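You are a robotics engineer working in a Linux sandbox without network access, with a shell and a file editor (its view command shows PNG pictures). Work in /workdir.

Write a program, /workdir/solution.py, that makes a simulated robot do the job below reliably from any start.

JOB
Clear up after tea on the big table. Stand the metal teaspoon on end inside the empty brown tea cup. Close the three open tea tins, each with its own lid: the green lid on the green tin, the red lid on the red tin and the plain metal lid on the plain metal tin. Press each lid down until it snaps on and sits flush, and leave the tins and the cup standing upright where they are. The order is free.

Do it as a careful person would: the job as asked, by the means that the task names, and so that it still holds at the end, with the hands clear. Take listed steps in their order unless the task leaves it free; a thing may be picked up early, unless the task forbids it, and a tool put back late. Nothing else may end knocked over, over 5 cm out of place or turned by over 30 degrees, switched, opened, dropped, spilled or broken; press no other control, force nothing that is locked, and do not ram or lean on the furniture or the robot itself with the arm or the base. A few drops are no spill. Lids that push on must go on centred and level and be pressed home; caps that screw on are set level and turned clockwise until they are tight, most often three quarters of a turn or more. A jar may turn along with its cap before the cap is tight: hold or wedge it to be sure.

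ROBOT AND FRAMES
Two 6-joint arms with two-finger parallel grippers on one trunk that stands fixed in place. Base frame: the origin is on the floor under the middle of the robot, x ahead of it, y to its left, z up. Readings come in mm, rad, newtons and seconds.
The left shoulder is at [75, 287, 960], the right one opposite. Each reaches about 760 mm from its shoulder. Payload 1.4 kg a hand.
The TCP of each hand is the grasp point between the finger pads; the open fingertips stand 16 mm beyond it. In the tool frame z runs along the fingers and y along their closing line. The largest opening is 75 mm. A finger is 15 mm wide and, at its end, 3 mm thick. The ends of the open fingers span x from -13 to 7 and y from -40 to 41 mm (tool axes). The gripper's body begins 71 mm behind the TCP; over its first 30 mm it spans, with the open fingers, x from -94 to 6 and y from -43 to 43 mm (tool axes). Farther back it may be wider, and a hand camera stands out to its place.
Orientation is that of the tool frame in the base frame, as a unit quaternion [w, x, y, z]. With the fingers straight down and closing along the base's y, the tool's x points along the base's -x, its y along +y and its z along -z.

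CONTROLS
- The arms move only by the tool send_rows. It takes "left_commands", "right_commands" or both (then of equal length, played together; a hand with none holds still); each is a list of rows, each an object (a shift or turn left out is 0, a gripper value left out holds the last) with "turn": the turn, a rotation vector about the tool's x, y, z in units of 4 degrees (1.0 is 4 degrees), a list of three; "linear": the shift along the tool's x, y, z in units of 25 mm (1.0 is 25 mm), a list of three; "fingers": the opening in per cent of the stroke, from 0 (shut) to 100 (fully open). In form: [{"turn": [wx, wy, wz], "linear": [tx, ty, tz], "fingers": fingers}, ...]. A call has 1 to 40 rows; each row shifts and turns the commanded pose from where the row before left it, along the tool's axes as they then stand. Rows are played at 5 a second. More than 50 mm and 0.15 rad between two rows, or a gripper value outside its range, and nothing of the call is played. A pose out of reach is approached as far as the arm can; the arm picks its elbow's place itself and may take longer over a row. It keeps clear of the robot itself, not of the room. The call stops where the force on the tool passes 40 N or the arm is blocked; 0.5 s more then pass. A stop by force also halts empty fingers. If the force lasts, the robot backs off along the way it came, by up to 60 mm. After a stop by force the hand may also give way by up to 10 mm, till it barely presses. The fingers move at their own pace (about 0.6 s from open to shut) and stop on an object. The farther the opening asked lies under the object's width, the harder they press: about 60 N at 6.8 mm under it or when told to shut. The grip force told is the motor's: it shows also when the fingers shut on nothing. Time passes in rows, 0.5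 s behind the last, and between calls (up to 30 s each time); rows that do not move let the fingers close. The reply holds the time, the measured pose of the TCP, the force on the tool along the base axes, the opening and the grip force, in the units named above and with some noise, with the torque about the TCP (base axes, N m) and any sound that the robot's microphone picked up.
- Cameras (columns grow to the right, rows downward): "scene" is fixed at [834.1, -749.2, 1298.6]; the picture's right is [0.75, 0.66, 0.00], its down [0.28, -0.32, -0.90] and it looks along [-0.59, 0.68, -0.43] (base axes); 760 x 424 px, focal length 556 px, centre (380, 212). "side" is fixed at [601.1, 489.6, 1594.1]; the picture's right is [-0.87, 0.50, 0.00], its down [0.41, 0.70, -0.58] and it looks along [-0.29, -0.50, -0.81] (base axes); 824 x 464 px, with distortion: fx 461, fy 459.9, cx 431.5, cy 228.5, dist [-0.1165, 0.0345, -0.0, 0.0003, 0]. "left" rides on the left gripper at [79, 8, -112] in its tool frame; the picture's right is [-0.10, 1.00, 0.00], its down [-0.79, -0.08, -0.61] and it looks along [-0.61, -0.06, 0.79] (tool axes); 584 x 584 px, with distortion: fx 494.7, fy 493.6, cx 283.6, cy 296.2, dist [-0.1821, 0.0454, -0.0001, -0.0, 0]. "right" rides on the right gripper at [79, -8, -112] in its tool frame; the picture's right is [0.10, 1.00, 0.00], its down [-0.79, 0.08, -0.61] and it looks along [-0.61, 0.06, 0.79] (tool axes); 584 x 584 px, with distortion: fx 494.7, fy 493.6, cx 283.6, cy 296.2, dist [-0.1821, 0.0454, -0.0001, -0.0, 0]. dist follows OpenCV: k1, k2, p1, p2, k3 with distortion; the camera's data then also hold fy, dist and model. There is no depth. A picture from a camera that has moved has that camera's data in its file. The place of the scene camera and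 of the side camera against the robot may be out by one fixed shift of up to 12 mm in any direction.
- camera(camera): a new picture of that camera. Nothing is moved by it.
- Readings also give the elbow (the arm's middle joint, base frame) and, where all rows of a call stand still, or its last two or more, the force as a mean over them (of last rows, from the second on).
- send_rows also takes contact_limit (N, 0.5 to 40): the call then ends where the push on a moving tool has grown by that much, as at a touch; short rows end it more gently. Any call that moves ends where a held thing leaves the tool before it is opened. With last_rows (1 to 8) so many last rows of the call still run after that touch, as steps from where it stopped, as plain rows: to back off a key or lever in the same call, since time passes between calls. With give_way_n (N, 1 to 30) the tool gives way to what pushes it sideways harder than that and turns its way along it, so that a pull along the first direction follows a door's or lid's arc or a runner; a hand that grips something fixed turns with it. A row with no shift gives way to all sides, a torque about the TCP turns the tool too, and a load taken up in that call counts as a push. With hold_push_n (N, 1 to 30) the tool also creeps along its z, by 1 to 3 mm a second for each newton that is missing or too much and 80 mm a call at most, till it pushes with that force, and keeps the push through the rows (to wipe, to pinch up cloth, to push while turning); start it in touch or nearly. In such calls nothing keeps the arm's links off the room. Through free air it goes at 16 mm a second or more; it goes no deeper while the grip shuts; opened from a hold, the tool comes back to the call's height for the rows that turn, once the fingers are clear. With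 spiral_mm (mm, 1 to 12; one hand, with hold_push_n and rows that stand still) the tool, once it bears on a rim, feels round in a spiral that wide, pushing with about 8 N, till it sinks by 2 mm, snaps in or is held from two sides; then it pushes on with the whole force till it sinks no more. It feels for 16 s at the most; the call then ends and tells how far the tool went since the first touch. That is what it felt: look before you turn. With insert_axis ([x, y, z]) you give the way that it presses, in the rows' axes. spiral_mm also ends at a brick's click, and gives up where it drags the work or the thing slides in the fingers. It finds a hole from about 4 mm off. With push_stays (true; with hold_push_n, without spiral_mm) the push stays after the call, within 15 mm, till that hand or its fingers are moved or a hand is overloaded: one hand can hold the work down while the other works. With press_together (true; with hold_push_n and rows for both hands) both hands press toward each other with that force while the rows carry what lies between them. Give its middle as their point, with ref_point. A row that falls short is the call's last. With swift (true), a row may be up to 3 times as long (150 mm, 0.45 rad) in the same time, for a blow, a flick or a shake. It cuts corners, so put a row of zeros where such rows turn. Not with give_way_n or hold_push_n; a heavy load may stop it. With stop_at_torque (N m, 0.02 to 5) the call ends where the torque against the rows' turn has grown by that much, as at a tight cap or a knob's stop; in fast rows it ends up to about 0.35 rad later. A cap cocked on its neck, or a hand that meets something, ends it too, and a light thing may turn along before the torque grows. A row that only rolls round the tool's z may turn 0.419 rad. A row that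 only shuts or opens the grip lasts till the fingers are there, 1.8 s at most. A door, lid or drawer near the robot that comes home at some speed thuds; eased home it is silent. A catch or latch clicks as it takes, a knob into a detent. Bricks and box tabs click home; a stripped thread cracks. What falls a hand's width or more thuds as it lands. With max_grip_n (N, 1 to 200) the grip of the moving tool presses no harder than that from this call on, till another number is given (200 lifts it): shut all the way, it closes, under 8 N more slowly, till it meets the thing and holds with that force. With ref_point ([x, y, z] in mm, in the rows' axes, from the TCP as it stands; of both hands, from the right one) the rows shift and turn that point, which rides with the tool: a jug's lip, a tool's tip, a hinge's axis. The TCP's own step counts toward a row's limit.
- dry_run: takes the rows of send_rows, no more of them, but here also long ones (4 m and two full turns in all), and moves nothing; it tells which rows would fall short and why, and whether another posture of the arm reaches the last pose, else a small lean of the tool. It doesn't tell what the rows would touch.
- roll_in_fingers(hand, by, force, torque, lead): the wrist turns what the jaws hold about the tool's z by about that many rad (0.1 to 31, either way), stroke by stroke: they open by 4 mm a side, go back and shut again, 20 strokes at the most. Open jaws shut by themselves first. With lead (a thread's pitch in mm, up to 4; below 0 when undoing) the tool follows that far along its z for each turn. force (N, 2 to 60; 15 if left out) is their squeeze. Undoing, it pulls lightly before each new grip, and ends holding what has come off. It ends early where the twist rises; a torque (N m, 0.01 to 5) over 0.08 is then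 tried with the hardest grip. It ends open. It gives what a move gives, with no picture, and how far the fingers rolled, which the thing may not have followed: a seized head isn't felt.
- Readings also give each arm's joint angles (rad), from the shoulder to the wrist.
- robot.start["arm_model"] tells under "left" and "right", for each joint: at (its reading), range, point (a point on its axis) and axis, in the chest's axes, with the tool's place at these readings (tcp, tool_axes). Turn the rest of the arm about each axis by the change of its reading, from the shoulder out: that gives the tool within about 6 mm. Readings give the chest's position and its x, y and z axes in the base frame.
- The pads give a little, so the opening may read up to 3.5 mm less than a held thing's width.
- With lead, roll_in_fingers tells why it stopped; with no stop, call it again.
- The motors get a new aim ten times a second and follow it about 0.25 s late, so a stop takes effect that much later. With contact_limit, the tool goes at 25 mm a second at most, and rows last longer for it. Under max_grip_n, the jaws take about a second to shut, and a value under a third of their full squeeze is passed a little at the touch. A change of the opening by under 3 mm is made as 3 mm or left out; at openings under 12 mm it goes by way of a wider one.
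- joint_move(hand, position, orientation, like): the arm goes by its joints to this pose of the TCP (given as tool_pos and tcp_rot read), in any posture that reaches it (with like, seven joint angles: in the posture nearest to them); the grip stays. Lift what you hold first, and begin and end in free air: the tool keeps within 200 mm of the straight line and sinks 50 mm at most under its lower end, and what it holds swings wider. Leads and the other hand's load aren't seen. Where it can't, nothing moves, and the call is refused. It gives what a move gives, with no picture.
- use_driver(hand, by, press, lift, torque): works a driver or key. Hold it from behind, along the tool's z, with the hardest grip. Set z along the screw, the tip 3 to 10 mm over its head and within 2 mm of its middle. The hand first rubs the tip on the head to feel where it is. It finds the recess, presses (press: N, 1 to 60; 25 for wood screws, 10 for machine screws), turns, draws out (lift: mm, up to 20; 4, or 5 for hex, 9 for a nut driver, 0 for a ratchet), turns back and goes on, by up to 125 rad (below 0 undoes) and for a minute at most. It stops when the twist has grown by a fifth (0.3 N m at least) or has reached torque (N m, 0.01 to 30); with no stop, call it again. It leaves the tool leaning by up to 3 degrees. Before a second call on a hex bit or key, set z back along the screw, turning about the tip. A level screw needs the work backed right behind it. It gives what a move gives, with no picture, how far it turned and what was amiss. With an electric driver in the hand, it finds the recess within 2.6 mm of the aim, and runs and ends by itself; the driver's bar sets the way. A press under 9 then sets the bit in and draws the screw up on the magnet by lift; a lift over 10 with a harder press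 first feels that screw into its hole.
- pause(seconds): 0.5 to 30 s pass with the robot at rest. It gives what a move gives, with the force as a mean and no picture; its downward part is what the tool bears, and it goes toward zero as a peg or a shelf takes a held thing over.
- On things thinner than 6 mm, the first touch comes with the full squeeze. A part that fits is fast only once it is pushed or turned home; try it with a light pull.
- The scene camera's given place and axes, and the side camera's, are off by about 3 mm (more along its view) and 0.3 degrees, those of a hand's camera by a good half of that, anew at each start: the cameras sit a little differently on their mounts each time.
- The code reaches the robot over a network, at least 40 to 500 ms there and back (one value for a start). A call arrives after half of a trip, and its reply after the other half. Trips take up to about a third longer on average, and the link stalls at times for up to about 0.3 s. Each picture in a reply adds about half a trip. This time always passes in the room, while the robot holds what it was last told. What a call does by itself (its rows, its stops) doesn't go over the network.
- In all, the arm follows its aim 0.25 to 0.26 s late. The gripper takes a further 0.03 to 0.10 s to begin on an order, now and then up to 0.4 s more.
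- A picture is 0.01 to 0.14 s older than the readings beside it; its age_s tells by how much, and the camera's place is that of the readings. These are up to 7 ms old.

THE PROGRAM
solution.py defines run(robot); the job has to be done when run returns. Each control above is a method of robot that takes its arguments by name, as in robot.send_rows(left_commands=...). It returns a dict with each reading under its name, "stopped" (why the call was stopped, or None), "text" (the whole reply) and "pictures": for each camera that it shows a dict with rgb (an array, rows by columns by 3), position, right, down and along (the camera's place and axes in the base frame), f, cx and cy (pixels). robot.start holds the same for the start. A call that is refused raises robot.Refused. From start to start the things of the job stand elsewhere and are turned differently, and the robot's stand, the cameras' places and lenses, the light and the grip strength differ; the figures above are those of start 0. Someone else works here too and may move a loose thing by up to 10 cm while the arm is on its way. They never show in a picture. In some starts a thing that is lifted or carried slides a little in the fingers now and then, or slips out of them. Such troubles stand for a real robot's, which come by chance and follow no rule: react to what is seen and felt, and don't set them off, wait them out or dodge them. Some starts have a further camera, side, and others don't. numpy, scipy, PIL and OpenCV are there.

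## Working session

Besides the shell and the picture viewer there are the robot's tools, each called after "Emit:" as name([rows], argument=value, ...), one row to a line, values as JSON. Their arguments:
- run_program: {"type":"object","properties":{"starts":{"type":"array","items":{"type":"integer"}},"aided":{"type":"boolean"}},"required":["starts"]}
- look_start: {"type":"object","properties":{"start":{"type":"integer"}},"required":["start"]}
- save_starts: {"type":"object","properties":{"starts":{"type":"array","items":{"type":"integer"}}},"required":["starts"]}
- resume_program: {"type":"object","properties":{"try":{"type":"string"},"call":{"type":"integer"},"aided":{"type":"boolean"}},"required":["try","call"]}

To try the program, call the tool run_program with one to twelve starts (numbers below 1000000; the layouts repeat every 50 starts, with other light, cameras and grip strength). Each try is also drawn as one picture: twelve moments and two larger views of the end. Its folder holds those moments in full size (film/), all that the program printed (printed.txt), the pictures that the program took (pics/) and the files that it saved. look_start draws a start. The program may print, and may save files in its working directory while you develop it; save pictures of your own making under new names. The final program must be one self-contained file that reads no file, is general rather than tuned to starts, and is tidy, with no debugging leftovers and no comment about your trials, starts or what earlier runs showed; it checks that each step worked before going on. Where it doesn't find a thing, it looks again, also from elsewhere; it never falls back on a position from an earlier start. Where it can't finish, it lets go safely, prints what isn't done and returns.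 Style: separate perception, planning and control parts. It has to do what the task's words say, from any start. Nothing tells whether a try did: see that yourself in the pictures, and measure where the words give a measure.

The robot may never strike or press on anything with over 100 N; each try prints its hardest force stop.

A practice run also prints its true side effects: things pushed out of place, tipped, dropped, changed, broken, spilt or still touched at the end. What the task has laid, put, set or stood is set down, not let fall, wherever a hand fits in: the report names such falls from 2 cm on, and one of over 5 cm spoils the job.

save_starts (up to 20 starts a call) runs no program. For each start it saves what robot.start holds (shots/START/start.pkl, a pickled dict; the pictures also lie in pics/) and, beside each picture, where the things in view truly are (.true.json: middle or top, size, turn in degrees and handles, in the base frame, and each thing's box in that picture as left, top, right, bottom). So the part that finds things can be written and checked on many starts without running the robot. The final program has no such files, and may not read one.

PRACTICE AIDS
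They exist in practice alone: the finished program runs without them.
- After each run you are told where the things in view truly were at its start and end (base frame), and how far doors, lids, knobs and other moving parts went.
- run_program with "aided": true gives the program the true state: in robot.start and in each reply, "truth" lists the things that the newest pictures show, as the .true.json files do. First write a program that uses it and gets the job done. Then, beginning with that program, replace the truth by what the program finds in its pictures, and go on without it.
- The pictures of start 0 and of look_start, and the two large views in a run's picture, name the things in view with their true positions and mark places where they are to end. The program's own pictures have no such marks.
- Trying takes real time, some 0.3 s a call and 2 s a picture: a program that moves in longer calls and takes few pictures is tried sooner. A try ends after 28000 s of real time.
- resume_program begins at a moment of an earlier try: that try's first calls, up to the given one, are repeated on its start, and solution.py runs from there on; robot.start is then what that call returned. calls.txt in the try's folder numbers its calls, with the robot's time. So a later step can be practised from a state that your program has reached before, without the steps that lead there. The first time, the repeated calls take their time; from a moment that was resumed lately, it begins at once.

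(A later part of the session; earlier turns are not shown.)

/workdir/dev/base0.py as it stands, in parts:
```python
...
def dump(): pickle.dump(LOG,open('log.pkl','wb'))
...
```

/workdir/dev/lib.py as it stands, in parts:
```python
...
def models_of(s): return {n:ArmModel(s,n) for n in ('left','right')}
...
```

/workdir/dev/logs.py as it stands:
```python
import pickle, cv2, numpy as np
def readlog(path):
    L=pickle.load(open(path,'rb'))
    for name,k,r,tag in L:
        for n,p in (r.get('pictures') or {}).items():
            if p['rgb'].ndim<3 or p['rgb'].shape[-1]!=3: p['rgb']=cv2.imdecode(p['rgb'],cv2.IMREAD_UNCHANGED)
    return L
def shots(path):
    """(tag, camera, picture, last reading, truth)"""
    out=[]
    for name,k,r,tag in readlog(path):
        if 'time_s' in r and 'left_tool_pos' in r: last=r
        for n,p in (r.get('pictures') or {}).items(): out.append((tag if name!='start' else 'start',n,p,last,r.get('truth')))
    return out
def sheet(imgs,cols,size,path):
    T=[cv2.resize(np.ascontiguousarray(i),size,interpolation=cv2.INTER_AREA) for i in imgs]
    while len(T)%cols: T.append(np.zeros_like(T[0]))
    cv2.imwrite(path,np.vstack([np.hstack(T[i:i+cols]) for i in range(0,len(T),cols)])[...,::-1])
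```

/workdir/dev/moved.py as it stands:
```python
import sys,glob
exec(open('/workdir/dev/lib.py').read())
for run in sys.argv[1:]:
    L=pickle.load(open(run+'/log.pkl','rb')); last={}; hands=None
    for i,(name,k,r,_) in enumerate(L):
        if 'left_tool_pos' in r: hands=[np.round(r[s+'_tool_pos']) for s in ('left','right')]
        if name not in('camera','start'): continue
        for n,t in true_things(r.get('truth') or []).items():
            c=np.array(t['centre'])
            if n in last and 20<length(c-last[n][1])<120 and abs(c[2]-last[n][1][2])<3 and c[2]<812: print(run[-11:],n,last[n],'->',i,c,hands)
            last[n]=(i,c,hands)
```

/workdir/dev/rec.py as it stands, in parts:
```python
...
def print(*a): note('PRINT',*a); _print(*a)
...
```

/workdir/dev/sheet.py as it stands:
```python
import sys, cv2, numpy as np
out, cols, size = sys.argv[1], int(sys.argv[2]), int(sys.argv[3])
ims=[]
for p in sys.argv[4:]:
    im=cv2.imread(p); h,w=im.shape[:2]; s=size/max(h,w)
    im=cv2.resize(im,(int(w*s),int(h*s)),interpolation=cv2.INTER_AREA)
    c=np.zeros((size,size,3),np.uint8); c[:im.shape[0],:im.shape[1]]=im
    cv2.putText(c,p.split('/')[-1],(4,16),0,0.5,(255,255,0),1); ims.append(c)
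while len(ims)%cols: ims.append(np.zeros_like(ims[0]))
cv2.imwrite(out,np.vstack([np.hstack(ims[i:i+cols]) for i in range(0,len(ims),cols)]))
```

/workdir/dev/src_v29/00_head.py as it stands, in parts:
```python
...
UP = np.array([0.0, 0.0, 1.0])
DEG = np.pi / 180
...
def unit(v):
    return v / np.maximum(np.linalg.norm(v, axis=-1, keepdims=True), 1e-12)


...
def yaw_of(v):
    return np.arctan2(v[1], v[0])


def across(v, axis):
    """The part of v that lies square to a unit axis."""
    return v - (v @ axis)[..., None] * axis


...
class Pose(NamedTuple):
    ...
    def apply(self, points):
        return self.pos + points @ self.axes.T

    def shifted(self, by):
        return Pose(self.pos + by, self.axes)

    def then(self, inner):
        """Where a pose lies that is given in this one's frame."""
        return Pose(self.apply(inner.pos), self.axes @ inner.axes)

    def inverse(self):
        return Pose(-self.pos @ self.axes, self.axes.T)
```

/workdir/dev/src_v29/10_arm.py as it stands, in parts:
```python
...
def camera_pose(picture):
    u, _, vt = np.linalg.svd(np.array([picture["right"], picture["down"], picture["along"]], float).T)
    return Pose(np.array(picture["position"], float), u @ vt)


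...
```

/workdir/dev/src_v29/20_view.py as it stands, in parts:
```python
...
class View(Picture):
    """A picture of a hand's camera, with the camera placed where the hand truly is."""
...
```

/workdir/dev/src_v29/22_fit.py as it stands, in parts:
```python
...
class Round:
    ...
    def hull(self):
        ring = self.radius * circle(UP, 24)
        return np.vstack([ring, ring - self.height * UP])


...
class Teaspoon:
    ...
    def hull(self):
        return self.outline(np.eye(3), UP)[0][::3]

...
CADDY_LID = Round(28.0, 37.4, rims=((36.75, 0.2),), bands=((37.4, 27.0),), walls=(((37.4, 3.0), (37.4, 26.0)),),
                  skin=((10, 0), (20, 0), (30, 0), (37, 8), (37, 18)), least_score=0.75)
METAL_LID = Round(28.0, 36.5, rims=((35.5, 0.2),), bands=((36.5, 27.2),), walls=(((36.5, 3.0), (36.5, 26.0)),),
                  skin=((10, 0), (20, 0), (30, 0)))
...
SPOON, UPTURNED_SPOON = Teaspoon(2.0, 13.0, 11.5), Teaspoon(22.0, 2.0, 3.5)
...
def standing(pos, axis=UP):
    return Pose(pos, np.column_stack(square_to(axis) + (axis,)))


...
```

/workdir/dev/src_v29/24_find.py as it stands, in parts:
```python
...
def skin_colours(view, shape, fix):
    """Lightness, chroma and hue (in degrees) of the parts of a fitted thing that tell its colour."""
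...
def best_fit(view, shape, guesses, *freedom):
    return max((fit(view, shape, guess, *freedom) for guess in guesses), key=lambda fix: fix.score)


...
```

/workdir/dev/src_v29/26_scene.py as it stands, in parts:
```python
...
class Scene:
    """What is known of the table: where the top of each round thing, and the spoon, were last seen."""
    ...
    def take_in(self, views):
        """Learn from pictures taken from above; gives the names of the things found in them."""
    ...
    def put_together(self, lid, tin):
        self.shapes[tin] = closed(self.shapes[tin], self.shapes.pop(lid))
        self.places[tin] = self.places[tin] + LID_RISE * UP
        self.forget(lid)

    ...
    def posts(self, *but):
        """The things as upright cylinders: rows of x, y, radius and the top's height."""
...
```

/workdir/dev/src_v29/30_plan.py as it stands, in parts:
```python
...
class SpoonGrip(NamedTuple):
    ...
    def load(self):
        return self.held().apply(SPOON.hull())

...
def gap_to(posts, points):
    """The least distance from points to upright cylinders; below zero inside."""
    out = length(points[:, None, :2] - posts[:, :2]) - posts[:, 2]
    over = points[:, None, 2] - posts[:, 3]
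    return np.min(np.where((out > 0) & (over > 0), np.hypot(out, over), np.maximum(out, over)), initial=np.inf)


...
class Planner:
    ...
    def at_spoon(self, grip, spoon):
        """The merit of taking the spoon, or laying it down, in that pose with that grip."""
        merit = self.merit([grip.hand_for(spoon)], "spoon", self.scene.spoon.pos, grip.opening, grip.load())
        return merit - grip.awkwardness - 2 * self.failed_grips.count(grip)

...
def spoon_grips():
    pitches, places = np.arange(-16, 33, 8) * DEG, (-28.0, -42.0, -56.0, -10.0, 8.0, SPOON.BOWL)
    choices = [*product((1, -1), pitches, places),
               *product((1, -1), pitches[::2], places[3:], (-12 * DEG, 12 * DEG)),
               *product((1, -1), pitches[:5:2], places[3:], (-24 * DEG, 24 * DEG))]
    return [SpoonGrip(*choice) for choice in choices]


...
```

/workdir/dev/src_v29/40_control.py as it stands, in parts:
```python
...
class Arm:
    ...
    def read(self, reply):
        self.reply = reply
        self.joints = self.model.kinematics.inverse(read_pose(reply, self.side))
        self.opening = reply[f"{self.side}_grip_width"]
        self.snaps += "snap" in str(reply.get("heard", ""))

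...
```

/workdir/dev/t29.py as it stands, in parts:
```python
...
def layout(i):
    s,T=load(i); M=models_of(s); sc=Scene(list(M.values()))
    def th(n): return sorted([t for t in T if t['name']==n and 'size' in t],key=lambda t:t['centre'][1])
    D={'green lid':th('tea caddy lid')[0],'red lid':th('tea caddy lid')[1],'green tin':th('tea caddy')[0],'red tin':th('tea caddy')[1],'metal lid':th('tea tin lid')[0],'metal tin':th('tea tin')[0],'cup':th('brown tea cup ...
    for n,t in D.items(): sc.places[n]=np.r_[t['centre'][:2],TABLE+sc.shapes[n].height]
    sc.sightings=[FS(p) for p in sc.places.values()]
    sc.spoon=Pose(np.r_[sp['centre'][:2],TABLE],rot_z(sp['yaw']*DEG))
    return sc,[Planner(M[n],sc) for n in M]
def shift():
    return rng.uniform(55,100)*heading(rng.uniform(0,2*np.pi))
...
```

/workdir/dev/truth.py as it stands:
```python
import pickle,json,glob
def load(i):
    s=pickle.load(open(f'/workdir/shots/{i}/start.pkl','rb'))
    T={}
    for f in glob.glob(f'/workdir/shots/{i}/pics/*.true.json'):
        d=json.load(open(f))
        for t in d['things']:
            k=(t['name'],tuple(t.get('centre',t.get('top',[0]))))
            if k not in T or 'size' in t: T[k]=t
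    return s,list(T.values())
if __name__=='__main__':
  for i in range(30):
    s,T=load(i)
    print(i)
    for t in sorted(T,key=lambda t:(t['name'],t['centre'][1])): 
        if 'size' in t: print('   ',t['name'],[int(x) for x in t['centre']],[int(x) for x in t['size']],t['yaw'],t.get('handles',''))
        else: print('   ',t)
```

```bash
cd /workdir && ls runs/044_start440/pics/*.png | tr '\n' ' '; grep -l "plan_spoon" dev/*.py
```

```text
runs/044_start440/pics/000_left.png runs/044_start440/pics/000_right.png runs/044_start440/pics/000_scene.png runs/044_start440/pics/000_side.png runs/044_start440/pics/007_left.png runs/044_start440/pics/010_left.png runs/044_start440/pics/012_left.png runs/044_start440/pics/015_left.png runs/044_start440/pics/020_right.png runs/044_start440/pics/023_right.png runs/044_start440/pics/025_right.png runs/044_start440/pics/028_right.png runs/044_start440/pics/031_right.png runs/044_start440/pics/035_right.png runs/044_start440/pics/041_right.png runs/044_start440/pics/047_right.png runs/044_start440/pics/050_right.png runs/044_start440/pics/073_right.png runs/044_start440/pics/076_right.png runs/044_start440/pics/080_right.png runs/044_start440/pics/087_right.png runs/044_start440/pics/092_right.png runs/044_start440/pics/094_right.png runs/044_start440/pics/113_right.png runs/044_start440/pics/117_left.png runs/044_start440/pics/120_left.png runs/044_start440/pics/129_left.png runs/044_start440/pics/134_left.png runs/044_start440/pics/138_left.png runs/044_start440/pics/157_left.png runs/044_start440/pics/160_right.png runs/044_start440/pics/164_right.png runs/044_start440/pics/171_right.png dev/final_v26.py
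dev/final_v27.py
dev/final_v28.py
dev/final_v29.py
dev/t14.py
dev/t29.py
dev/t42.py
dev/t43.py
dev/t75.py
```

```bash
cd /workdir && cat dev/t42.py; echo ======; cat dev/t43.py; echo =====; cat dev/lib.py; nproc; python dev/sheet.py /tmp/a.png 3 500 runs/044_start440/pics/{160,164,171}_right.png
```

```text
exec(open('/workdir/dev/t29.py').read().split("if __name__")[0])
def low(p,pose): return pose.apply(p.grip.load())[:,2].min()-TABLE
def go(sc,P):
    o=[]
    for k in range(2):
        p=plan_spoon(P,sc)
        if p.grip is None: return 'none'
        pl=[q for q in P if q.model.side==p.side][0]; start=p.grip.hand_for(sc.spoon).shifted(25*UP); o.append(desc(p,sc))
        if p.lay_at:
            g=p.grip.hand_for(p.lay_at).shifted(25*UP); w=pl.low_way(p.grip,start,g,p.lay_at.pos); o.append(f'r{(w[1].pos-g.pos)[2]:.0f}' if w else 'HIGH'); sc.spoon=p.lay_at
        else:
            m,yaw,lean=pl.into_cup(p.grip); ic=spoon_in_cup(sc.places['cup'],yaw,lean)
            t0=time.time(); w=pl.toward_cup(p.grip,start,ic); o.append(f'{time.time()-t0:.1f}s')
            at=w[1] if w else start; sp=at.then(p.grip.held()); w2=pl.low_way(p.grip,at,p.grip.hand_for(ic).shifted(CUP_ENTRY*UP),ic.pos)
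            o.append(f"{'' if w else 'STAY '}edge{sp.pos[0]-edge:.0f} dy{sp.pos[1]-ic.pos[1]:.0f} yaw{yaw_of(sp.axes[:,0])/DEG:.0f} h{low(p,at):.0f} "+(f'H{low(p,w2[1]):.0f}' if w2 else 'HIGH')); break
    return ' '.join(o)
for i in range(int(sys.argv[1]),30,2):
    sc,P=layout(i); edge=sc.places['red lid'][0]-100
    for c in ('green','red','metal'): sc.put_together(c+' lid',c+' tin')
    s0=sc.spoon; o=[go(sc,P)]
    while len(o)<2:
        sc.spoon=s0.shifted(shift()); pts=sc.spoon.apply(SPOON.hull())
        if gap_to(sc.posts('spoon'),pts)<8 or pts[:,0].min()<edge: continue
        o.append(go(sc,P))
    print(i,' | '.join(o),flush=True)
======
exec(open('/workdir/dev/t29.py').read().split("if __name__")[0])
for i in (15,14):
    sc,P=layout(i)
    for c in ('green','red','metal'): sc.put_together(c+' lid',c+' tin')
    p=plan_spoon(P,sc); pl=P[0]; g=p.grip; start=g.hand_for(sc.spoon).shifted(25*UP); m,yaw,lean=pl.into_cup(g)
    print(i,desc(p,sc),np.degrees(pl.model.joints(start)).round(),np.degrees(pl.model.joints(g.hand_for(spoon_in_cup(sc.places['cup'],yaw,lean)))).round())
    body=np.vstack([pl.hands[g.opening],g.load()])
    for x,tilt,y in product((30,-30),(70,35,0),(0,)):
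        goal=g.hand_for(Pose(sc.spoon.pos+[x,y,25+70*np.sin(tilt*DEG)],rot_z(yaw)@rot_y(tilt*DEG)))
        poses=[pl.model.between(start,goal,t) for t in np.linspace(.05,1,14)]; pts=np.vstack([q.apply(body) for q in poses])
        print(x,tilt,np.degrees(pl.model.joints(goal)).round(),round(min(map(pl.model.room,poses)),2),round(pl.jut(pts,'spoon')),round(gap_to(sc.posts('spoon'),pts)),round(pts[:,2].min()-TABLE))
print(np.degrees(pl.model.kinematics.limits).round().tolist())
=====
import sys,glob,pickle,time
sys.path.insert(0,'/workdir/dev')
for _f in sorted(glob.glob('/workdir/dev/src/*.py')): exec(compile(open(_f).read(),_f,'exec'))
from logs import *
def note(*a): pass
np.set_printoptions(precision=2, suppress=True, linewidth=200)
def q2R(q): return Rotation.from_quat([q[1],q[2],q[3],q[0]]).as_matrix()
def models_of(s): return {n:ArmModel(s,n) for n in ('left','right')}
def true_things(tr):
    out={}
    for base,names in (('tea caddy',('green tin','red tin')),('tea caddy lid',('green lid','red lid'))):
        for t in tr:
            if t['name']==base and 'size' in t: out.setdefault(base,[]).append(t)
    one={'tea tin':'metal tin','tea tin lid':'metal lid','brown tea cup':'cup','teaspoon':'spoon'}
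    res=[(one[t['name']],t) for t in tr if t['name'] in one and 'size' in t]
    for base,kind in (('tea caddy','tin'),('tea caddy lid','lid')):
        for t in out.get(base,[]): res.append((('green ' if t['centre'][1]<-70 else 'red ')+kind,t))
    return dict(res)
def views_of(path):
    L=readlog(path); M=models_of(L[0][2]); out=[]
    for name,k,r,tag in L:
        if 'left_tool_pos' in r: last=r
        if name!='camera': continue
        for n,p in r['pictures'].items():
            if n in M:
                v=View(p,M[n],last[n+'_grip_width']); v.rgb=p['rgb']; v.tag=tag; v.arm=n; v.truth=true_things(r.get('truth') or []); v.last=last
                out.append(v)
    return M,out
def true_calibrate(M,V,skip=('cup',)):
    S=[]
    for v in V:
        if v.eye[2]>1030: S+=[Sighting(n,v,SHAPES[n],f) for n,f in find_round_things(v,SHAPES)]
    calibrate(list(M.values()),S)
    def ttop(s):
        t=s.view.truth.get(s.name); return None if t is None else np.array(t['centre'][:2])
    for rnd in range(3):
        S=[s for s in S if s.name not in skip and ttop(s) is not None and length(s.measure()[0][:2]-ttop(s))<25 and s.score>.7]
        def res(e):
            for m,o in zip(M.values(),e.reshape(2,-1)): m.errors=o[:9]; m.mount_error=o[9:]
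            for v in V: v.place()
            ms=[s.measure() for s in S]
            return np.concatenate([np.r_[m.strain(),m.mount_error/1.5] for m in M.values()]+[np.r_[a,(p[:2]-ttop(s))/1.] for (p,a),s in zip(ms,S)])
        e=least_squares(res,np.concatenate([np.r_[m.errors,m.mount_error] for m in M.values()]),x_scale=np.tile([DEG]*6+[3]*6,2),loss='cauchy',f_scale=3).x; res(e)
        if rnd==2: break
        S=[]
        for v in V:
            for n,t in v.truth.items():
                if n in SHAPES and t.get('tilt',0)==0 and t['foot_top_z'][0]<742:
                    P=np.r_[t['centre'][:2],TABLE+SHAPES[n].height]
                    if (P-v.eye)@v.axes[:,2]<60: continue
                    f=fit(v,SHAPES[n],standing(P),6,1.5*DEG)
                    if f.seen>.6: S.append(Sighting(n,v,SHAPES[n],f))
    return S
def loadV(st):
    out=[]
    for d in pickle.load(open(f'/tmp/V{st}.pkl','rb')):
        v=View.__new__(View); v.__dict__.update(d); out.append(v)
    return out
SHAPES=Scene([]).shapes
import os
def cached_views(run):
    """views of a run, self-calibrated, with truth shifted into the self-calibrated frame"""
    L=readlog(f'/workdir/runs/{run}/log.pkl'); M=models_of(L[0][2]); V=[]
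    for i,(name,k,r,tag) in enumerate(L):
        if 'left_tool_pos' in r: last=r
        if name!='camera': continue
        for n,p in r['pictures'].items():
            if n in M:
                v=View(p,M[n],last[n+'_grip_width']); v.rgb=p['rgb']; v.arm=n; v.truth=true_things(r.get('truth') or []); v.last=last; v.i=i; v.run=run; v.opening=last[n+'_grip_width']
                V.append(v)
    c=f'/workdir/runs/{run}/cal.pkl'
    if not os.path.exists(c):
        for n in M: centre_camera(M[n],[v for v in V if v.arm==n and v.eye[2]>1030 and v.opening>74][:4])
        S=[Sighting(n,v,SHAPES[n],f) for v in V if v.eye[2]>1030 for n,f in find_round_things(v,SHAPES) if n in v.truth and length(f.pos[:2]-v.truth[n]['centre'][:2])<45 and v.truth[n]['foot_top_z'][0]<742 and not (n.endswith('tin') and v.truth.get(n.replace('tin','lid'),{'centre':[0,0,0]})['centre'][2]>800)]
        calibrate(list(M.values()),S)
        sh=np.median([s.measure()[0][:2]-s.view.truth[s.name]['centre'][:2] for s in S],axis=0)
        pickle.dump(({n:(m.errors,m.mount_error) for n,m in M.items()},sh),open(c,'wb'))
    E,sh=pickle.load(open(c,'rb'))
    for n,m in M.items(): m.errors,m.mount_error=E[n]
    for v in V: v.place(); v.shift=np.r_[sh,0]
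    return V
def true_spoon(v):
    t=v.truth.get('spoon')
    if t and t['foot_top_z'][1]<756: return Pose(np.r_[t['centre'][:2],TABLE]+v.shift,rot_z(t['yaw']*DEG))
2
```

View /tmp/a.png

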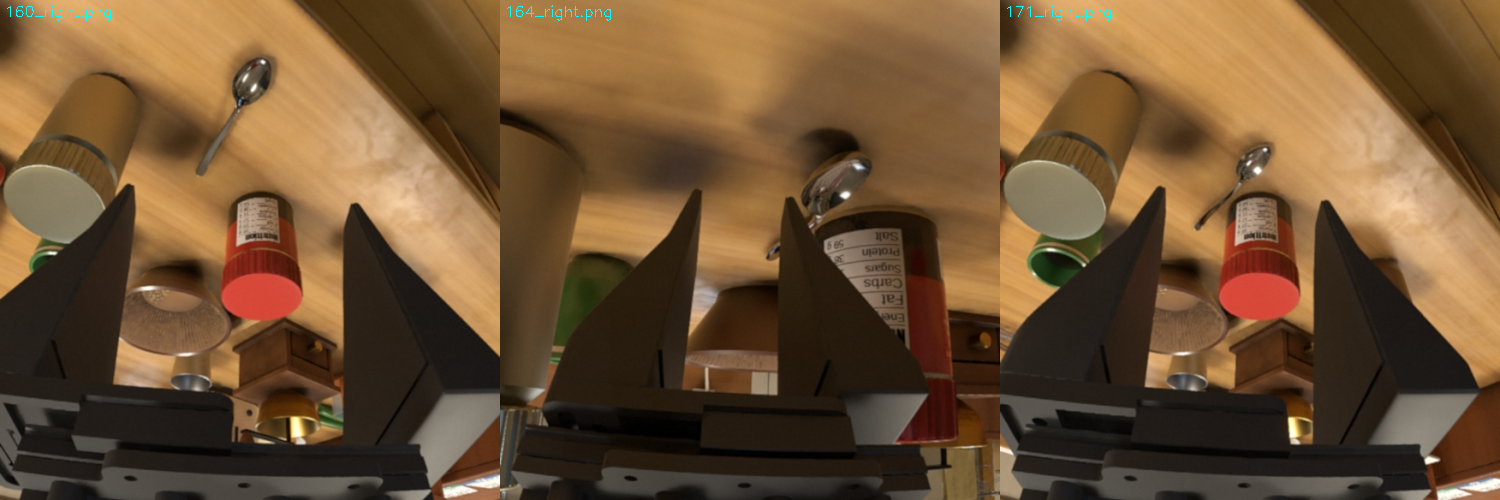

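```bash
cd /workdir && cat dev/t29.py; cat > dev/pics.py <<'EOF'
import json,sys
exec(open('/workdir/dev/lib.py').read())
def pic(path):
    p=json.load(open(path[:-4]+'.json')); p['rgb']=cv2.imread(path)[...,::-1].copy(); return p
def start_of(run):
    s=pickle.load(open('/workdir/shots/0/start.pkl','rb'))
    return s
EOF
cat > /tmp/c.py <<'EOF'
exec(open('/workdir/dev/pics.py').read())
s=start_of(0); M=models_of(s)
run='runs/044_start404/pics/'
V=[View(pic(run+f'{i:03d}_right.png'),M['right'],75) for i in (18,21,23,26,29)]
sc=Scene([M['right']]); print(sc.take_in(V),sc.places)
v=View(pic(run+'033_right.png'),M['right'],75)
top=sc.places['green lid']
guesses = [standing(top + [x, y, 0]) for x, y in product((-12, -4, 4, 12), repeat=2)]
fix = best_fit(v, CADDY_LID, guesses, (8.0, 8.0, 4.0), 1.5 * DEG)
l,c,h=skin_colours(v,CADDY_LID,fix)
print(fix.score,fix.seen,fix.pos-top,len(l),np.mean((h>104)&(c>14)),np.mean((h>0)&(h<50)&(c>28)))
EOF
python /tmp/c.py
```

```text
exec(open('/workdir/dev/lib.py').read())
from truth import load
rng=np.random.default_rng(1)
class FS:
    def __init__(s,p): s.p=p
    def measure(s): return s.p,np.zeros(3)
def layout(i):
    s,T=load(i); M=models_of(s); sc=Scene(list(M.values()))
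    def th(n): return sorted([t for t in T if t['name']==n and 'size' in t],key=lambda t:t['centre'][1])
    D={'green lid':th('tea caddy lid')[0],'red lid':th('tea caddy lid')[1],'green tin':th('tea caddy')[0],'red tin':th('tea caddy')[1],'metal lid':th('tea tin lid')[0],'metal tin':th('tea tin')[0],'cup':th('brown tea cup')[0]}; sp=th('teaspoon')[0]
    for n,t in D.items(): sc.places[n]=np.r_[t['centre'][:2],TABLE+sc.shapes[n].height]
    sc.sightings=[FS(p) for p in sc.places.values()]
    sc.spoon=Pose(np.r_[sp['centre'][:2],TABLE],rot_z(sp['yaw']*DEG))
    return sc,[Planner(M[n],sc) for n in M]
def shift():
    return rng.uniform(55,100)*heading(rng.uniform(0,2*np.pi))
def desc(p,sc): return f"{p.merit:.0f}{p.side[:1]}"+(f"({p.grip.facing},{p.grip.pitch/DEG:.0f},{p.grip.along:.0f})" if p.grip else '')+('L' if p.lay_at else '')
if __name__=='__main__':
  for i in range(int(sys.argv[1]),30,2):
    sc,P=layout(i)
    for c in ('green','red','metal'): sc.put_together(c+' lid',c+' tin')
    s0=sc.spoon; t0=time.time(); o=[desc(plan_spoon(P,sc),sc)]; t1=time.time()-t0
    while len(o)<5:
        sc.spoon=s0.shifted(shift() if (i,len(o))!=(11,1) else np.array([68,-3,0.]))
        pts=sc.spoon.apply(SPOON.hull())
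        if gap_to(sc.posts('spoon'),pts)<8 or pts[:,0].min()<270: continue
        p=plan_spoon(P,sc); o.append(desc(p,sc)+(f' @{sc.spoon.pos[:2].round()}' if p.merit<3 else ''))
    print(i,' | '.join(o),f'{t1:.0f}s',flush=True)
{'metal tin', 'green lid', 'green tin', 'spoon', 'red lid', 'metal lid'} {'red lid': array([403.98, 148.37, 768.  ]), 'green lid': array([ 402.62, -232.09,  768.  ]), 'metal lid': array([ 392.86, -112.09,  768.  ]), 'metal tin': array([ 541.15, -124.93,  871.  ]), 'green tin': array([ 538.32, -255.37,  849.  ])}
0.8432105932563121 1.0 [ 2.19 -0.56 -0.4 ] 136 0.3161764705882353 0.0
```

Emit:
save_starts(starts=[30,31,32,33,34,35,36,37,38,39,40,41,42,43,44,45,46,47,48,49])

```text
shots/30: start.pkl, pics/000_scene.true.json, pics/000_right.true.json, pics/000_left.true.json, pics/000_side.true.json
shots/31: start.pkl, pics/000_scene.true.json, pics/000_right.true.json, pics/000_left.true.json, pics/000_side.true.json
shots/32: start.pkl, pics/000_scene.true.json, pics/000_right.true.json, pics/000_left.true.json, pics/000_side.true.json
shots/33: start.pkl, pics/000_scene.true.json, pics/000_right.true.json, pics/000_left.true.json, pics/000_side.true.json
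shots/34: start.pkl, pics/000_scene.true.json, pics/000_right.true.json, pics/000_left.true.json, pics/000_side.true.json
shots/35: start.pkl, pics/000_scene.true.json, pics/000_right.true.json, pics/000_left.true.json, pics/000_side.true.json
shots/36: start.pkl, pics/000_scene.true.json, pics/000_right.true.json, pics/000_left.true.json, pics/000_side.true.json
shots/37: start.pkl, pics/000_scene.true.json, pics/000_right.true.json, pics/000_left.true.json, pics/000_side.true.json
shots/38: start.pkl, pics/000_scene.true.json, pics/000_right.true.json, pics/000_left.true.json, pics/000_side.true.json
shots/39: start.pkl, pics/000_scene.true.json, pics/000_right.true.json, pics/000_left.true.json, pics/000_side.true.json
shots/40: start.pkl, pics/000_scene.true.json, pics/000_right.true.json, pics/000_left.true.json, pics/000_side.true.json
shots/41: start.pkl, pics/000_scene.true.json, pics/000_right.true.json, pics/000_left.true.json, pics/000_side.true.json
shots/42: start.pkl, pics/000_scene.true.json, pics/000_right.true.json, pics/000_left.true.json, pics/000_side.true.json
shots/43: start.pkl, pics/000_scene.true.json, pics/000_right.true.json, pics/000_left.true.json, pics/000_side.true.json
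shots/44: start.pkl, pics/000_scene.true.json, pics/000_right.true.json, pics/000_left.true.json, pics/000_side.true.json
shots/45: start.pkl, pics/000_scene.true.json, pics/000_right.true.json, pics/000_left.true.json, pics/000_side.true.json
shots/46: start.pkl, pics/000_scene.true.json, pics/000_right.true.json, pics/000_left.true.json, pics/000_side.true.json
shots/47: start.pkl, pics/000_scene.true.json, pics/000_right.true.json, pics/000_left.true.json, pics/000_side.true.json
shots/48: start.pkl, pics/000_scene.true.json, pics/000_right.true.json, pics/000_left.true.json, pics/000_side.true.json
shots/49: start.pkl, pics/000_scene.true.json, pics/000_right.true.json, pics/000_left.true.json, pics/000_side.true.json
```

```bash
cd /workdir && cat dev/truth.py; python dev/moved.py $(ls -d runs/*/log.pkl | sed 's/.log.pkl//' | tail -90) 2>&1 | cut -c1-200 | tail -50
```

```text
import pickle,json,glob
def load(i):
    s=pickle.load(open(f'/workdir/shots/{i}/start.pkl','rb'))
    T={}
    for f in glob.glob(f'/workdir/shots/{i}/pics/*.true.json'):
        d=json.load(open(f))
        for t in d['things']:
            k=(t['name'],tuple(t.get('centre',t.get('top',[0]))))
            if k not in T or 'size' in t: T[k]=t
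    return s,list(T.values())
if __name__=='__main__':
  for i in range(30):
    s,T=load(i)
    print(i)
    for t in sorted(T,key=lambda t:(t['name'],t['centre'][1])): 
        if 'size' in t: print('   ',t['name'],[int(x) for x in t['centre']],[int(x) for x in t['size']],t['yaw'],t.get('handles',''))
        else: print('   ',t)
017_start18 spoon (98, array([385., -15., 747.]), [array([356.,  -7., 781.]), array([ 261., -452.,  997.])]) -> 112 [394. -33. 747.] [array([356., -18., 780.]), array([ 261., -452.,  997.])]
017_start18 spoon (112, array([394., -33., 747.]), [array([356., -18., 780.]), array([ 261., -452.,  997.])]) -> 126 [368.   5. 747.] [array([321.,  -2., 785.]), array([ 261., -452.,  997.])]
017_start18 spoon (126, array([368.,   5., 747.]), [array([321.,  -2., 785.]), array([ 261., -452.,  997.])]) -> 141 [389. -23. 747.] [array([373., -17., 786.]), array([ 261., -452.,  997.])]
017_start18 spoon (270, array([380., -34., 747.]), [array([350., -20., 781.]), array([ 261., -452.,  996.])]) -> 284 [379.  -3. 747.] [array([345.,  -9., 783.]), array([ 261., -452.,  996.])]
019_start13 spoon (156, array([377.,  14., 747.]), [array([430., 244., 989.]), array([ 258., -443.,  997.])]) -> 159 [423. -49. 747.] [array([325.,   6., 787.]), array([ 258., -444.,  997.])]
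019_start21 spoon (161, array([375.,  -2., 747.]), [array([414., 262., 987.]), array([ 258., -447.,  996.])]) -> 164 [438.  74. 747.] [array([372.,  33., 787.]), array([ 258., -447.,  996.])]
019_start29 spoon (149, array([439., -18., 747.]), [array([ 241.,  440., 1000.]), array([351., -62., 989.])]) -> 152 [464. -85. 747.] [array([ 242.,  440., 1000.]), array([438.,  -4., 794.])]
020_start26 red tin (119, array([529.,  30., 794.]), [array([437., -36., 791.]), array([ 261., -448.,  998.])]) -> 132 [548.  16. 794.] [array([322.,  17., 986.]), array([ 261., -448.,  998.])]
022_start55 red tin (284, array([479.,  66., 794.]), [array([ 266.,  453., 1000.]), array([315., -38., 796.])]) -> 294 [503.  87. 794.] [array([ 266.,  453., 1000.]), array([371.,  -4., 786.])]
023_start64 spoon (128, array([378.,  72., 747.]), [array([471., 347., 999.]), array([ 257., -452.,  997.])]) -> 131 [408. -11. 747.] [array([346.,  66., 782.]), array([ 258., -452.,  997.])]
023_start79 spoon (134, array([439., -18., 747.]), [array([ 248.,  444., 1000.]), array([349., -60., 994.])]) -> 137 [410.  51. 747.] [array([ 248.,  444., 1000.]), array([436.,  -7., 800.])]
024_start71 spoon (126, array([374.,  -2., 747.]), [array([260., 444., 997.]), array([302., -76., 982.])]) -> 129 [438. -60. 747.] [array([260., 444., 997.]), array([396.,  12., 782.])]
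025_start65 spoon (138, array([375.,  68., 747.]), [array([444., 286., 990.]), array([ 262., -453.,  998.])]) -> 141 [401.   9. 747.] [array([338.,  94., 791.]), array([ 262., -453.,  998.])]
025_start67 spoon (120, array([387.,   5., 747.]), [array([306.,  64., 987.]), array([ 262., -446.,  999.])]) -> 123 [388. -71. 747.] [array([389.,  -6., 790.]), array([ 262., -446.,  999.])]
029_start83 spoon (127, array([426., -59., 747.]), [array([ 262.,  456., 1000.]), array([ 331., -109.,  987.])]) -> 130 [472. -94. 747.] [array([ 262.,  456., 1000.]), array([429., -58., 787.])]
029_start85 spoon (146, array([388.,  66., 747.]), [array([475., 267., 997.]), array([ 265., -468.,  996.])]) -> 149 [383.  -2. 747.] [array([360.,  90., 780.]), array([ 265., -468.,  996.])]
029_start89 spoon (130, array([ 413., -121.,  747.]), [array([259., 437., 998.]), array([ 315., -160.,  985.])]) -> 133 [337. -84. 747.] [array([259., 437., 998.]), array([ 405., -133.,  786.])]
031_start80 spoon (131, array([446., 102., 747.]), [array([ 264.,  448., 1000.]), array([ 327.,   -8., 1002.])]) -> 134 [400.  74. 747.] [array([ 264.,  448., 1000.]), array([437., 109., 795.])]
43_start305 spoon (135, array([321., -32., 747.]), [array([423., 277., 990.]), array([ 261., -445., 1001.])]) -> 138 [377. -69. 747.] [array([331.,  -8., 792.]), array([ 261., -446., 1001.])]
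```

```bash
cd /workdir && cat > dev/t77.py <<'EOF'
exec(open('/workdir/dev/t29.py').read().split("if __name__")[0])
from multiprocessing import Pool
def one(i):
    global rng
    rng=np.random.default_rng(i)
    try: sc,P=layout(i)
    except Exception as e: return []
    for c in ('green','red','metal'): sc.put_together(c+' lid',c+' tin')
    s0=sc.spoon; edge=sc.sightings[1].p[0]-100; out=[]
    G=spoon_grips()
    while len(out)<25:
        if out: sc.spoon=s0.shifted(shift())
        pts=sc.spoon.apply(SPOON.hull()); gap=gap_to(sc.posts('spoon'),pts)
        if out and (gap<5 or pts[:,0].min()<edge): continue
        best=-np.inf
        for g in G:
            for p in P: best=max(best,p.at_spoon(g,sc.spoon))
            if best>10: break
        out.append((i,len(out),sc.spoon.pos,yaw_of(sc.spoon.axes[:,0]),gap,best))
    return out
if __name__=='__main__':
    with Pool(2) as Q: R=sum(Q.map(one,range(50),1),[])
    pickle.dump(R,open('/workdir/dev/tight.pkl','wb'))
    m=np.array([r[5] for r in R]); k=np.array([r[1] for r in R])
    print(len(R)//25,'layouts')
    for name,s in (('start',k==0),('moved',k>0)):
        print(name,[(t,round(float(np.mean(m[s]<t)),3)) for t in (-12,-9,-6,-3,0,3,8)])
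    for r in R:
        if r[5]<-6: print(r[0],r[1],r[2][:2].round(),round(r[3]/DEG),'gap',round(r[4]),'merit',round(r[5],1) if np.isfinite(r[5]) else r[5])
EOF
OMP_NUM_THREADS=1 OPENBLAS_NUM_THREADS=1 timeout 570 python dev/t77.py
```

```text
(no output)
```

```bash
cd /workdir && cat > /tmp/c.py <<'EOF'
exec(open('/workdir/dev/t29.py').read().split("if __name__")[0])
for i in range(50):
    try: sc,P=layout(i)
    except Exception as e: print(i,'err',e); continue
    for c in ('green','red','metal'): sc.put_together(c+' lid',c+' tin')
    if i in(0,40):
        t=time.time(); G=spoon_grips(); m=[p.at_spoon(g,sc.spoon) for g in G for p in P]; print(len(G),time.time()-t,max(m))
    edge=sc.sightings[1].p[0]-100; pts=sc.spoon.apply(SPOON.hull())
    print(i,round(edge),sc.spoon.pos[:2],round(gap_to(sc.posts('spoon'),pts)),end=' | ')
EOF
OMP_NUM_THREADS=1 python /tmp/c.py
```

```text
168 0.31305527687072754 18.0
0 300 [438. -45.] 53 | 1 300 [381.  53.] 55 | 2 250 [357. -44.] 63 | 3 300 [429. -31.] 60 | 4 300 [486. -49.] 27 | 5 250 [321. -32.] 87 | 6 300 [353.   4.] 130 | 7 300 [387.  96.] 85 | 8 300 [376.  53.] 117 | 9 250 [304.  54.] 80 | 10 250 [344.  56.] 56 | 11 350 [468. -30.] 47 | 12 350 [430. 108.] 44 | 13 300 [377.  14.] 77 | 14 300 [378.  72.] 70 | 15 300 [375.  68.] 69 | 16 350 [437. -33.] 47 | 17 300 [387.   5.] 58 | 18 300 [388. -20.] 46 | 19 350 [432. -34.] 63 | 20 300 [430.  19.] 59 | 21 300 [374.  -2.] 55 | 22 250 [333.  18.] 51 | 23 300 [398. -44.] 62 | 24 300 [392.  37.] 64 | 25 300 [371.  19.] 46 | 26 300 [395.   2.] 31 | 27 300 [406. -47.] 37 | 28 300 [379. -33.] 70 | 29 300 [439. -18.] 39 | 30 300 [446. 102.] 44 | 31 250 [336.  45.] 74 | 32 300 [387.  56.] 49 | 33 350 [426. -59.] 69 | 34 350 [440. -47.] 47 | 35 423 [388.  66.] 46 | 36 300 [373. -11.]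 109 | 37 250 [314. -46.] 94 | 38 250 [334.  37.] 56 | 39 250 [ 413. -121.] 59 | 168 0.3726637363433838 15.662301597684948
40 250 [389. -64.] 42 | 41 350 [409. -32.] 109 | 42 250 [309.  58.] 86 | 43 250 [338. -52.] 80 | 44 300 [367. -51.] 92 | 45 250 [322.  18.] 71 | 46 350 [435.  13.] 71 | 47 350 [429. -34.] 66 | 48 300 [396. -58.] 45 | 49 300 [394. -43.] 63 | 
```

```bash
cd /workdir && sed -i 's/edge=sc.sightings\[1\].p\[0\]-100/edge=min(s.p[0] for s in sc.sightings)-90/' dev/t77.py && pkill -f t77.py; OMP_NUM_THREADS=1 OPENBLAS_NUM_THREADS=1 timeout 570 python dev/t77.py
```

```text
50 layouts
start [(-12, 0.0), (-9, 0.0), (-6, 0.0), (-3, 0.0), (0, 0.0), (3, 0.0), (8, 0.0)]
moved [(-12, 0.003), (-9, 0.004), (-6, 0.009), (-3, 0.019), (0, 0.039), (3, 0.061), (8, 0.132)]
3 4 [496.  27.] 178 gap 16 merit -6.4
3 15 [505.  26.] 178 gap 16 merit -9.9
4 9 [567. -79.] -6 gap 15 merit -17.6
4 12 [561. -69.] -6 gap 24 merit -6.3
4 15 [547. -78.] -6 gap 15 merit -14.6
11 21 [554.  -8.] 179 gap 36 merit -7.5
11 24 [549. -70.] 179 gap 7 merit -19.5
29 20 [529.  24.] -164 gap 8 merit -7.0
30 6 [504.  50.] 175 gap 16 merit -9.7
30 12 [522.  49.] 175 gap 15 merit -7.6
40 12 [457. -94.] -166 gap 14 merit -8.3
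```

```bash
cd /workdir && cat > dev/t78.py <<'EOF'
exec(open('/workdir/dev/pics.py').read())
from multiprocessing import Pool
def one(run):
    st=int(run.split('start')[1]); s=pickle.load(open(f'/workdir/shots/{st%50}/start.pkl','rb')); M=models_of(s); out=[]
    for side in M:
        try:
            p0=json.load(open(f'{run}/pics/000_{side}.json'))
        except Exception: return []
        last_high=False
        for f in sorted(glob.glob(f'{run}/pics/*_{side}.json'))[1:]:
            p=json.load(open(f)); z=p['position'][2]
            hand=camera_pose(p).then(M[side].mount.inverse())
            pitch=np.degrees(np.arccos(-hand.axes[2,2]))
            if last_high and abs(hand.pos[2]-811)<14 and pitch>17:
                v=View(pic(f[:-5]+'.png'),M[side],75)
                top=hand.pos+35*unit(across(hand.axes[:,2],UP)); top[2]=hand.pos[2]-43
                best=None
                for sh in (CADDY_LID,METAL_LID):
                    fx=best_fit(v,sh,[standing(top+[x,y,0]) for x,y in product((-12,0,12),repeat=2)],(10.,10.,8.),5*DEG)
                    if best is None or fx.score>best[0].score: best=(fx,sh)
                fx,sh=best
                name='green' if fx.pos[1]<-165 and sh is CADDY_LID else 'red' if fx.pos[1]>30 else 'other'
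                l,c,h=skin_colours(v,CADDY_LID if name!='other' else METAL_LID,fx)
                if len(l): out.append((f,name,fx.score,np.mean((h>104)&(c>14)),np.mean((h>0)&(h<50)&(c>28)),np.median(l),fx.pos[1]))
            last_high=z>1040
    return out
if __name__=='__main__':
    runs=[r for r in sorted(glob.glob('runs/*_start*')) if int(r[5:8])>=19]
    with Pool(2) as Q: R=sum(Q.map(one,runs,1),[])
    pickle.dump(R,open('/tmp/col.pkl','wb'))
    print(len(runs),len(R))
    R=[r for r in R if r[2]>0.55]
    for lo in np.arange(0,1,.1): print('%.1f'%lo,'green',sum(lo<=r[3]<lo+.1001 for r in R),'red',sum(lo<=r[4]<lo+.1001 for r in R))
    for r in R:
        if 0.03<max(r[3],r[4])<0.75 or r[5]<28 and r[1]=='other': print(r[0],r[1],*np.round(r[2:],2))
EOF
OMP_NUM_THREADS=1 OPENBLAS_NUM_THREADS=1 timeout 570 python dev/t78.py | head -90
```

```text
134 403
0.0 green 249 red 259
0.1 green 4 red 0
0.2 green 6 red 0
0.3 green 3 red 0
0.4 green 1 red 0
0.5 green 0 red 0
0.6 green 0 red 0
0.7 green 0 red 0
0.8 green 39 red 40
0.9 green 86 red 89
runs/019_start25/pics/077_right.json other 0.84 0.05 0.0 46.35 -121.09
runs/022_start51/pics/157_right.json other 0.82 0.11 0.0 47.77 -20.06
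runs/023_start56/pics/124_right.json other 0.83 0.47 0.0 59.21 -113.37
runs/025_start8/pics/119_right.json other 0.79 0.12 0.0 81.62 -60.8
runs/026_start103/pics/077_right.json other 0.73 0.0 0.0 22.4 -167.86
runs/027_start35/pics/082_right.json other 0.77 0.17 0.0 86.92 6.44
runs/028_start135/pics/061_right.json other 0.74 0.08 0.0 77.47 3.7
runs/028_start85/pics/060_right.json other 0.77 0.04 0.0 72.54 8.93
runs/029_start335/pics/034_left.json other 0.74 0.06 0.0 98.66 6.87
runs/029_start87/pics/034_right.json other 0.86 0.11 0.0 98.36 -180.36
runs/040_start83/pics/073_right.json other 0.79 0.0 0.0 25.47 -171.98
runs/041_start83/pics/071_right.json other 0.78 0.0 0.0 27.47 -171.85
runs/043_start334/pics/035_right.json other 0.79 0.08 0.0 35.59 -166.19
runs/044_start404/pics/033_right.json green 0.84 0.37 0.0 65.31 -238.39
runs/044_start404/pics/153_right.json green 0.84 0.22 0.0 56.45 -239.22
runs/044_start404/pics/164_right.json green 0.86 0.31 0.0 61.02 -239.02
runs/044_start404/pics/174_right.json green 0.84 0.22 0.0 56.64 -238.66
runs/044_start404/pics/184_right.json green 0.86 0.4 0.0 62.93 -238.63
runs/044_start404/pics/194_right.json green 0.85 0.25 0.0 57.75 -238.13
runs/044_start404/pics/204_right.json green 0.85 0.22 0.0 54.94 -238.63
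runs/044_start404/pics/213_right.json green 0.84 0.23 0.0 56.13 -238.54
runs/044_start404/pics/223_right.json green 0.85 0.22 0.0 57.09 -238.74
```

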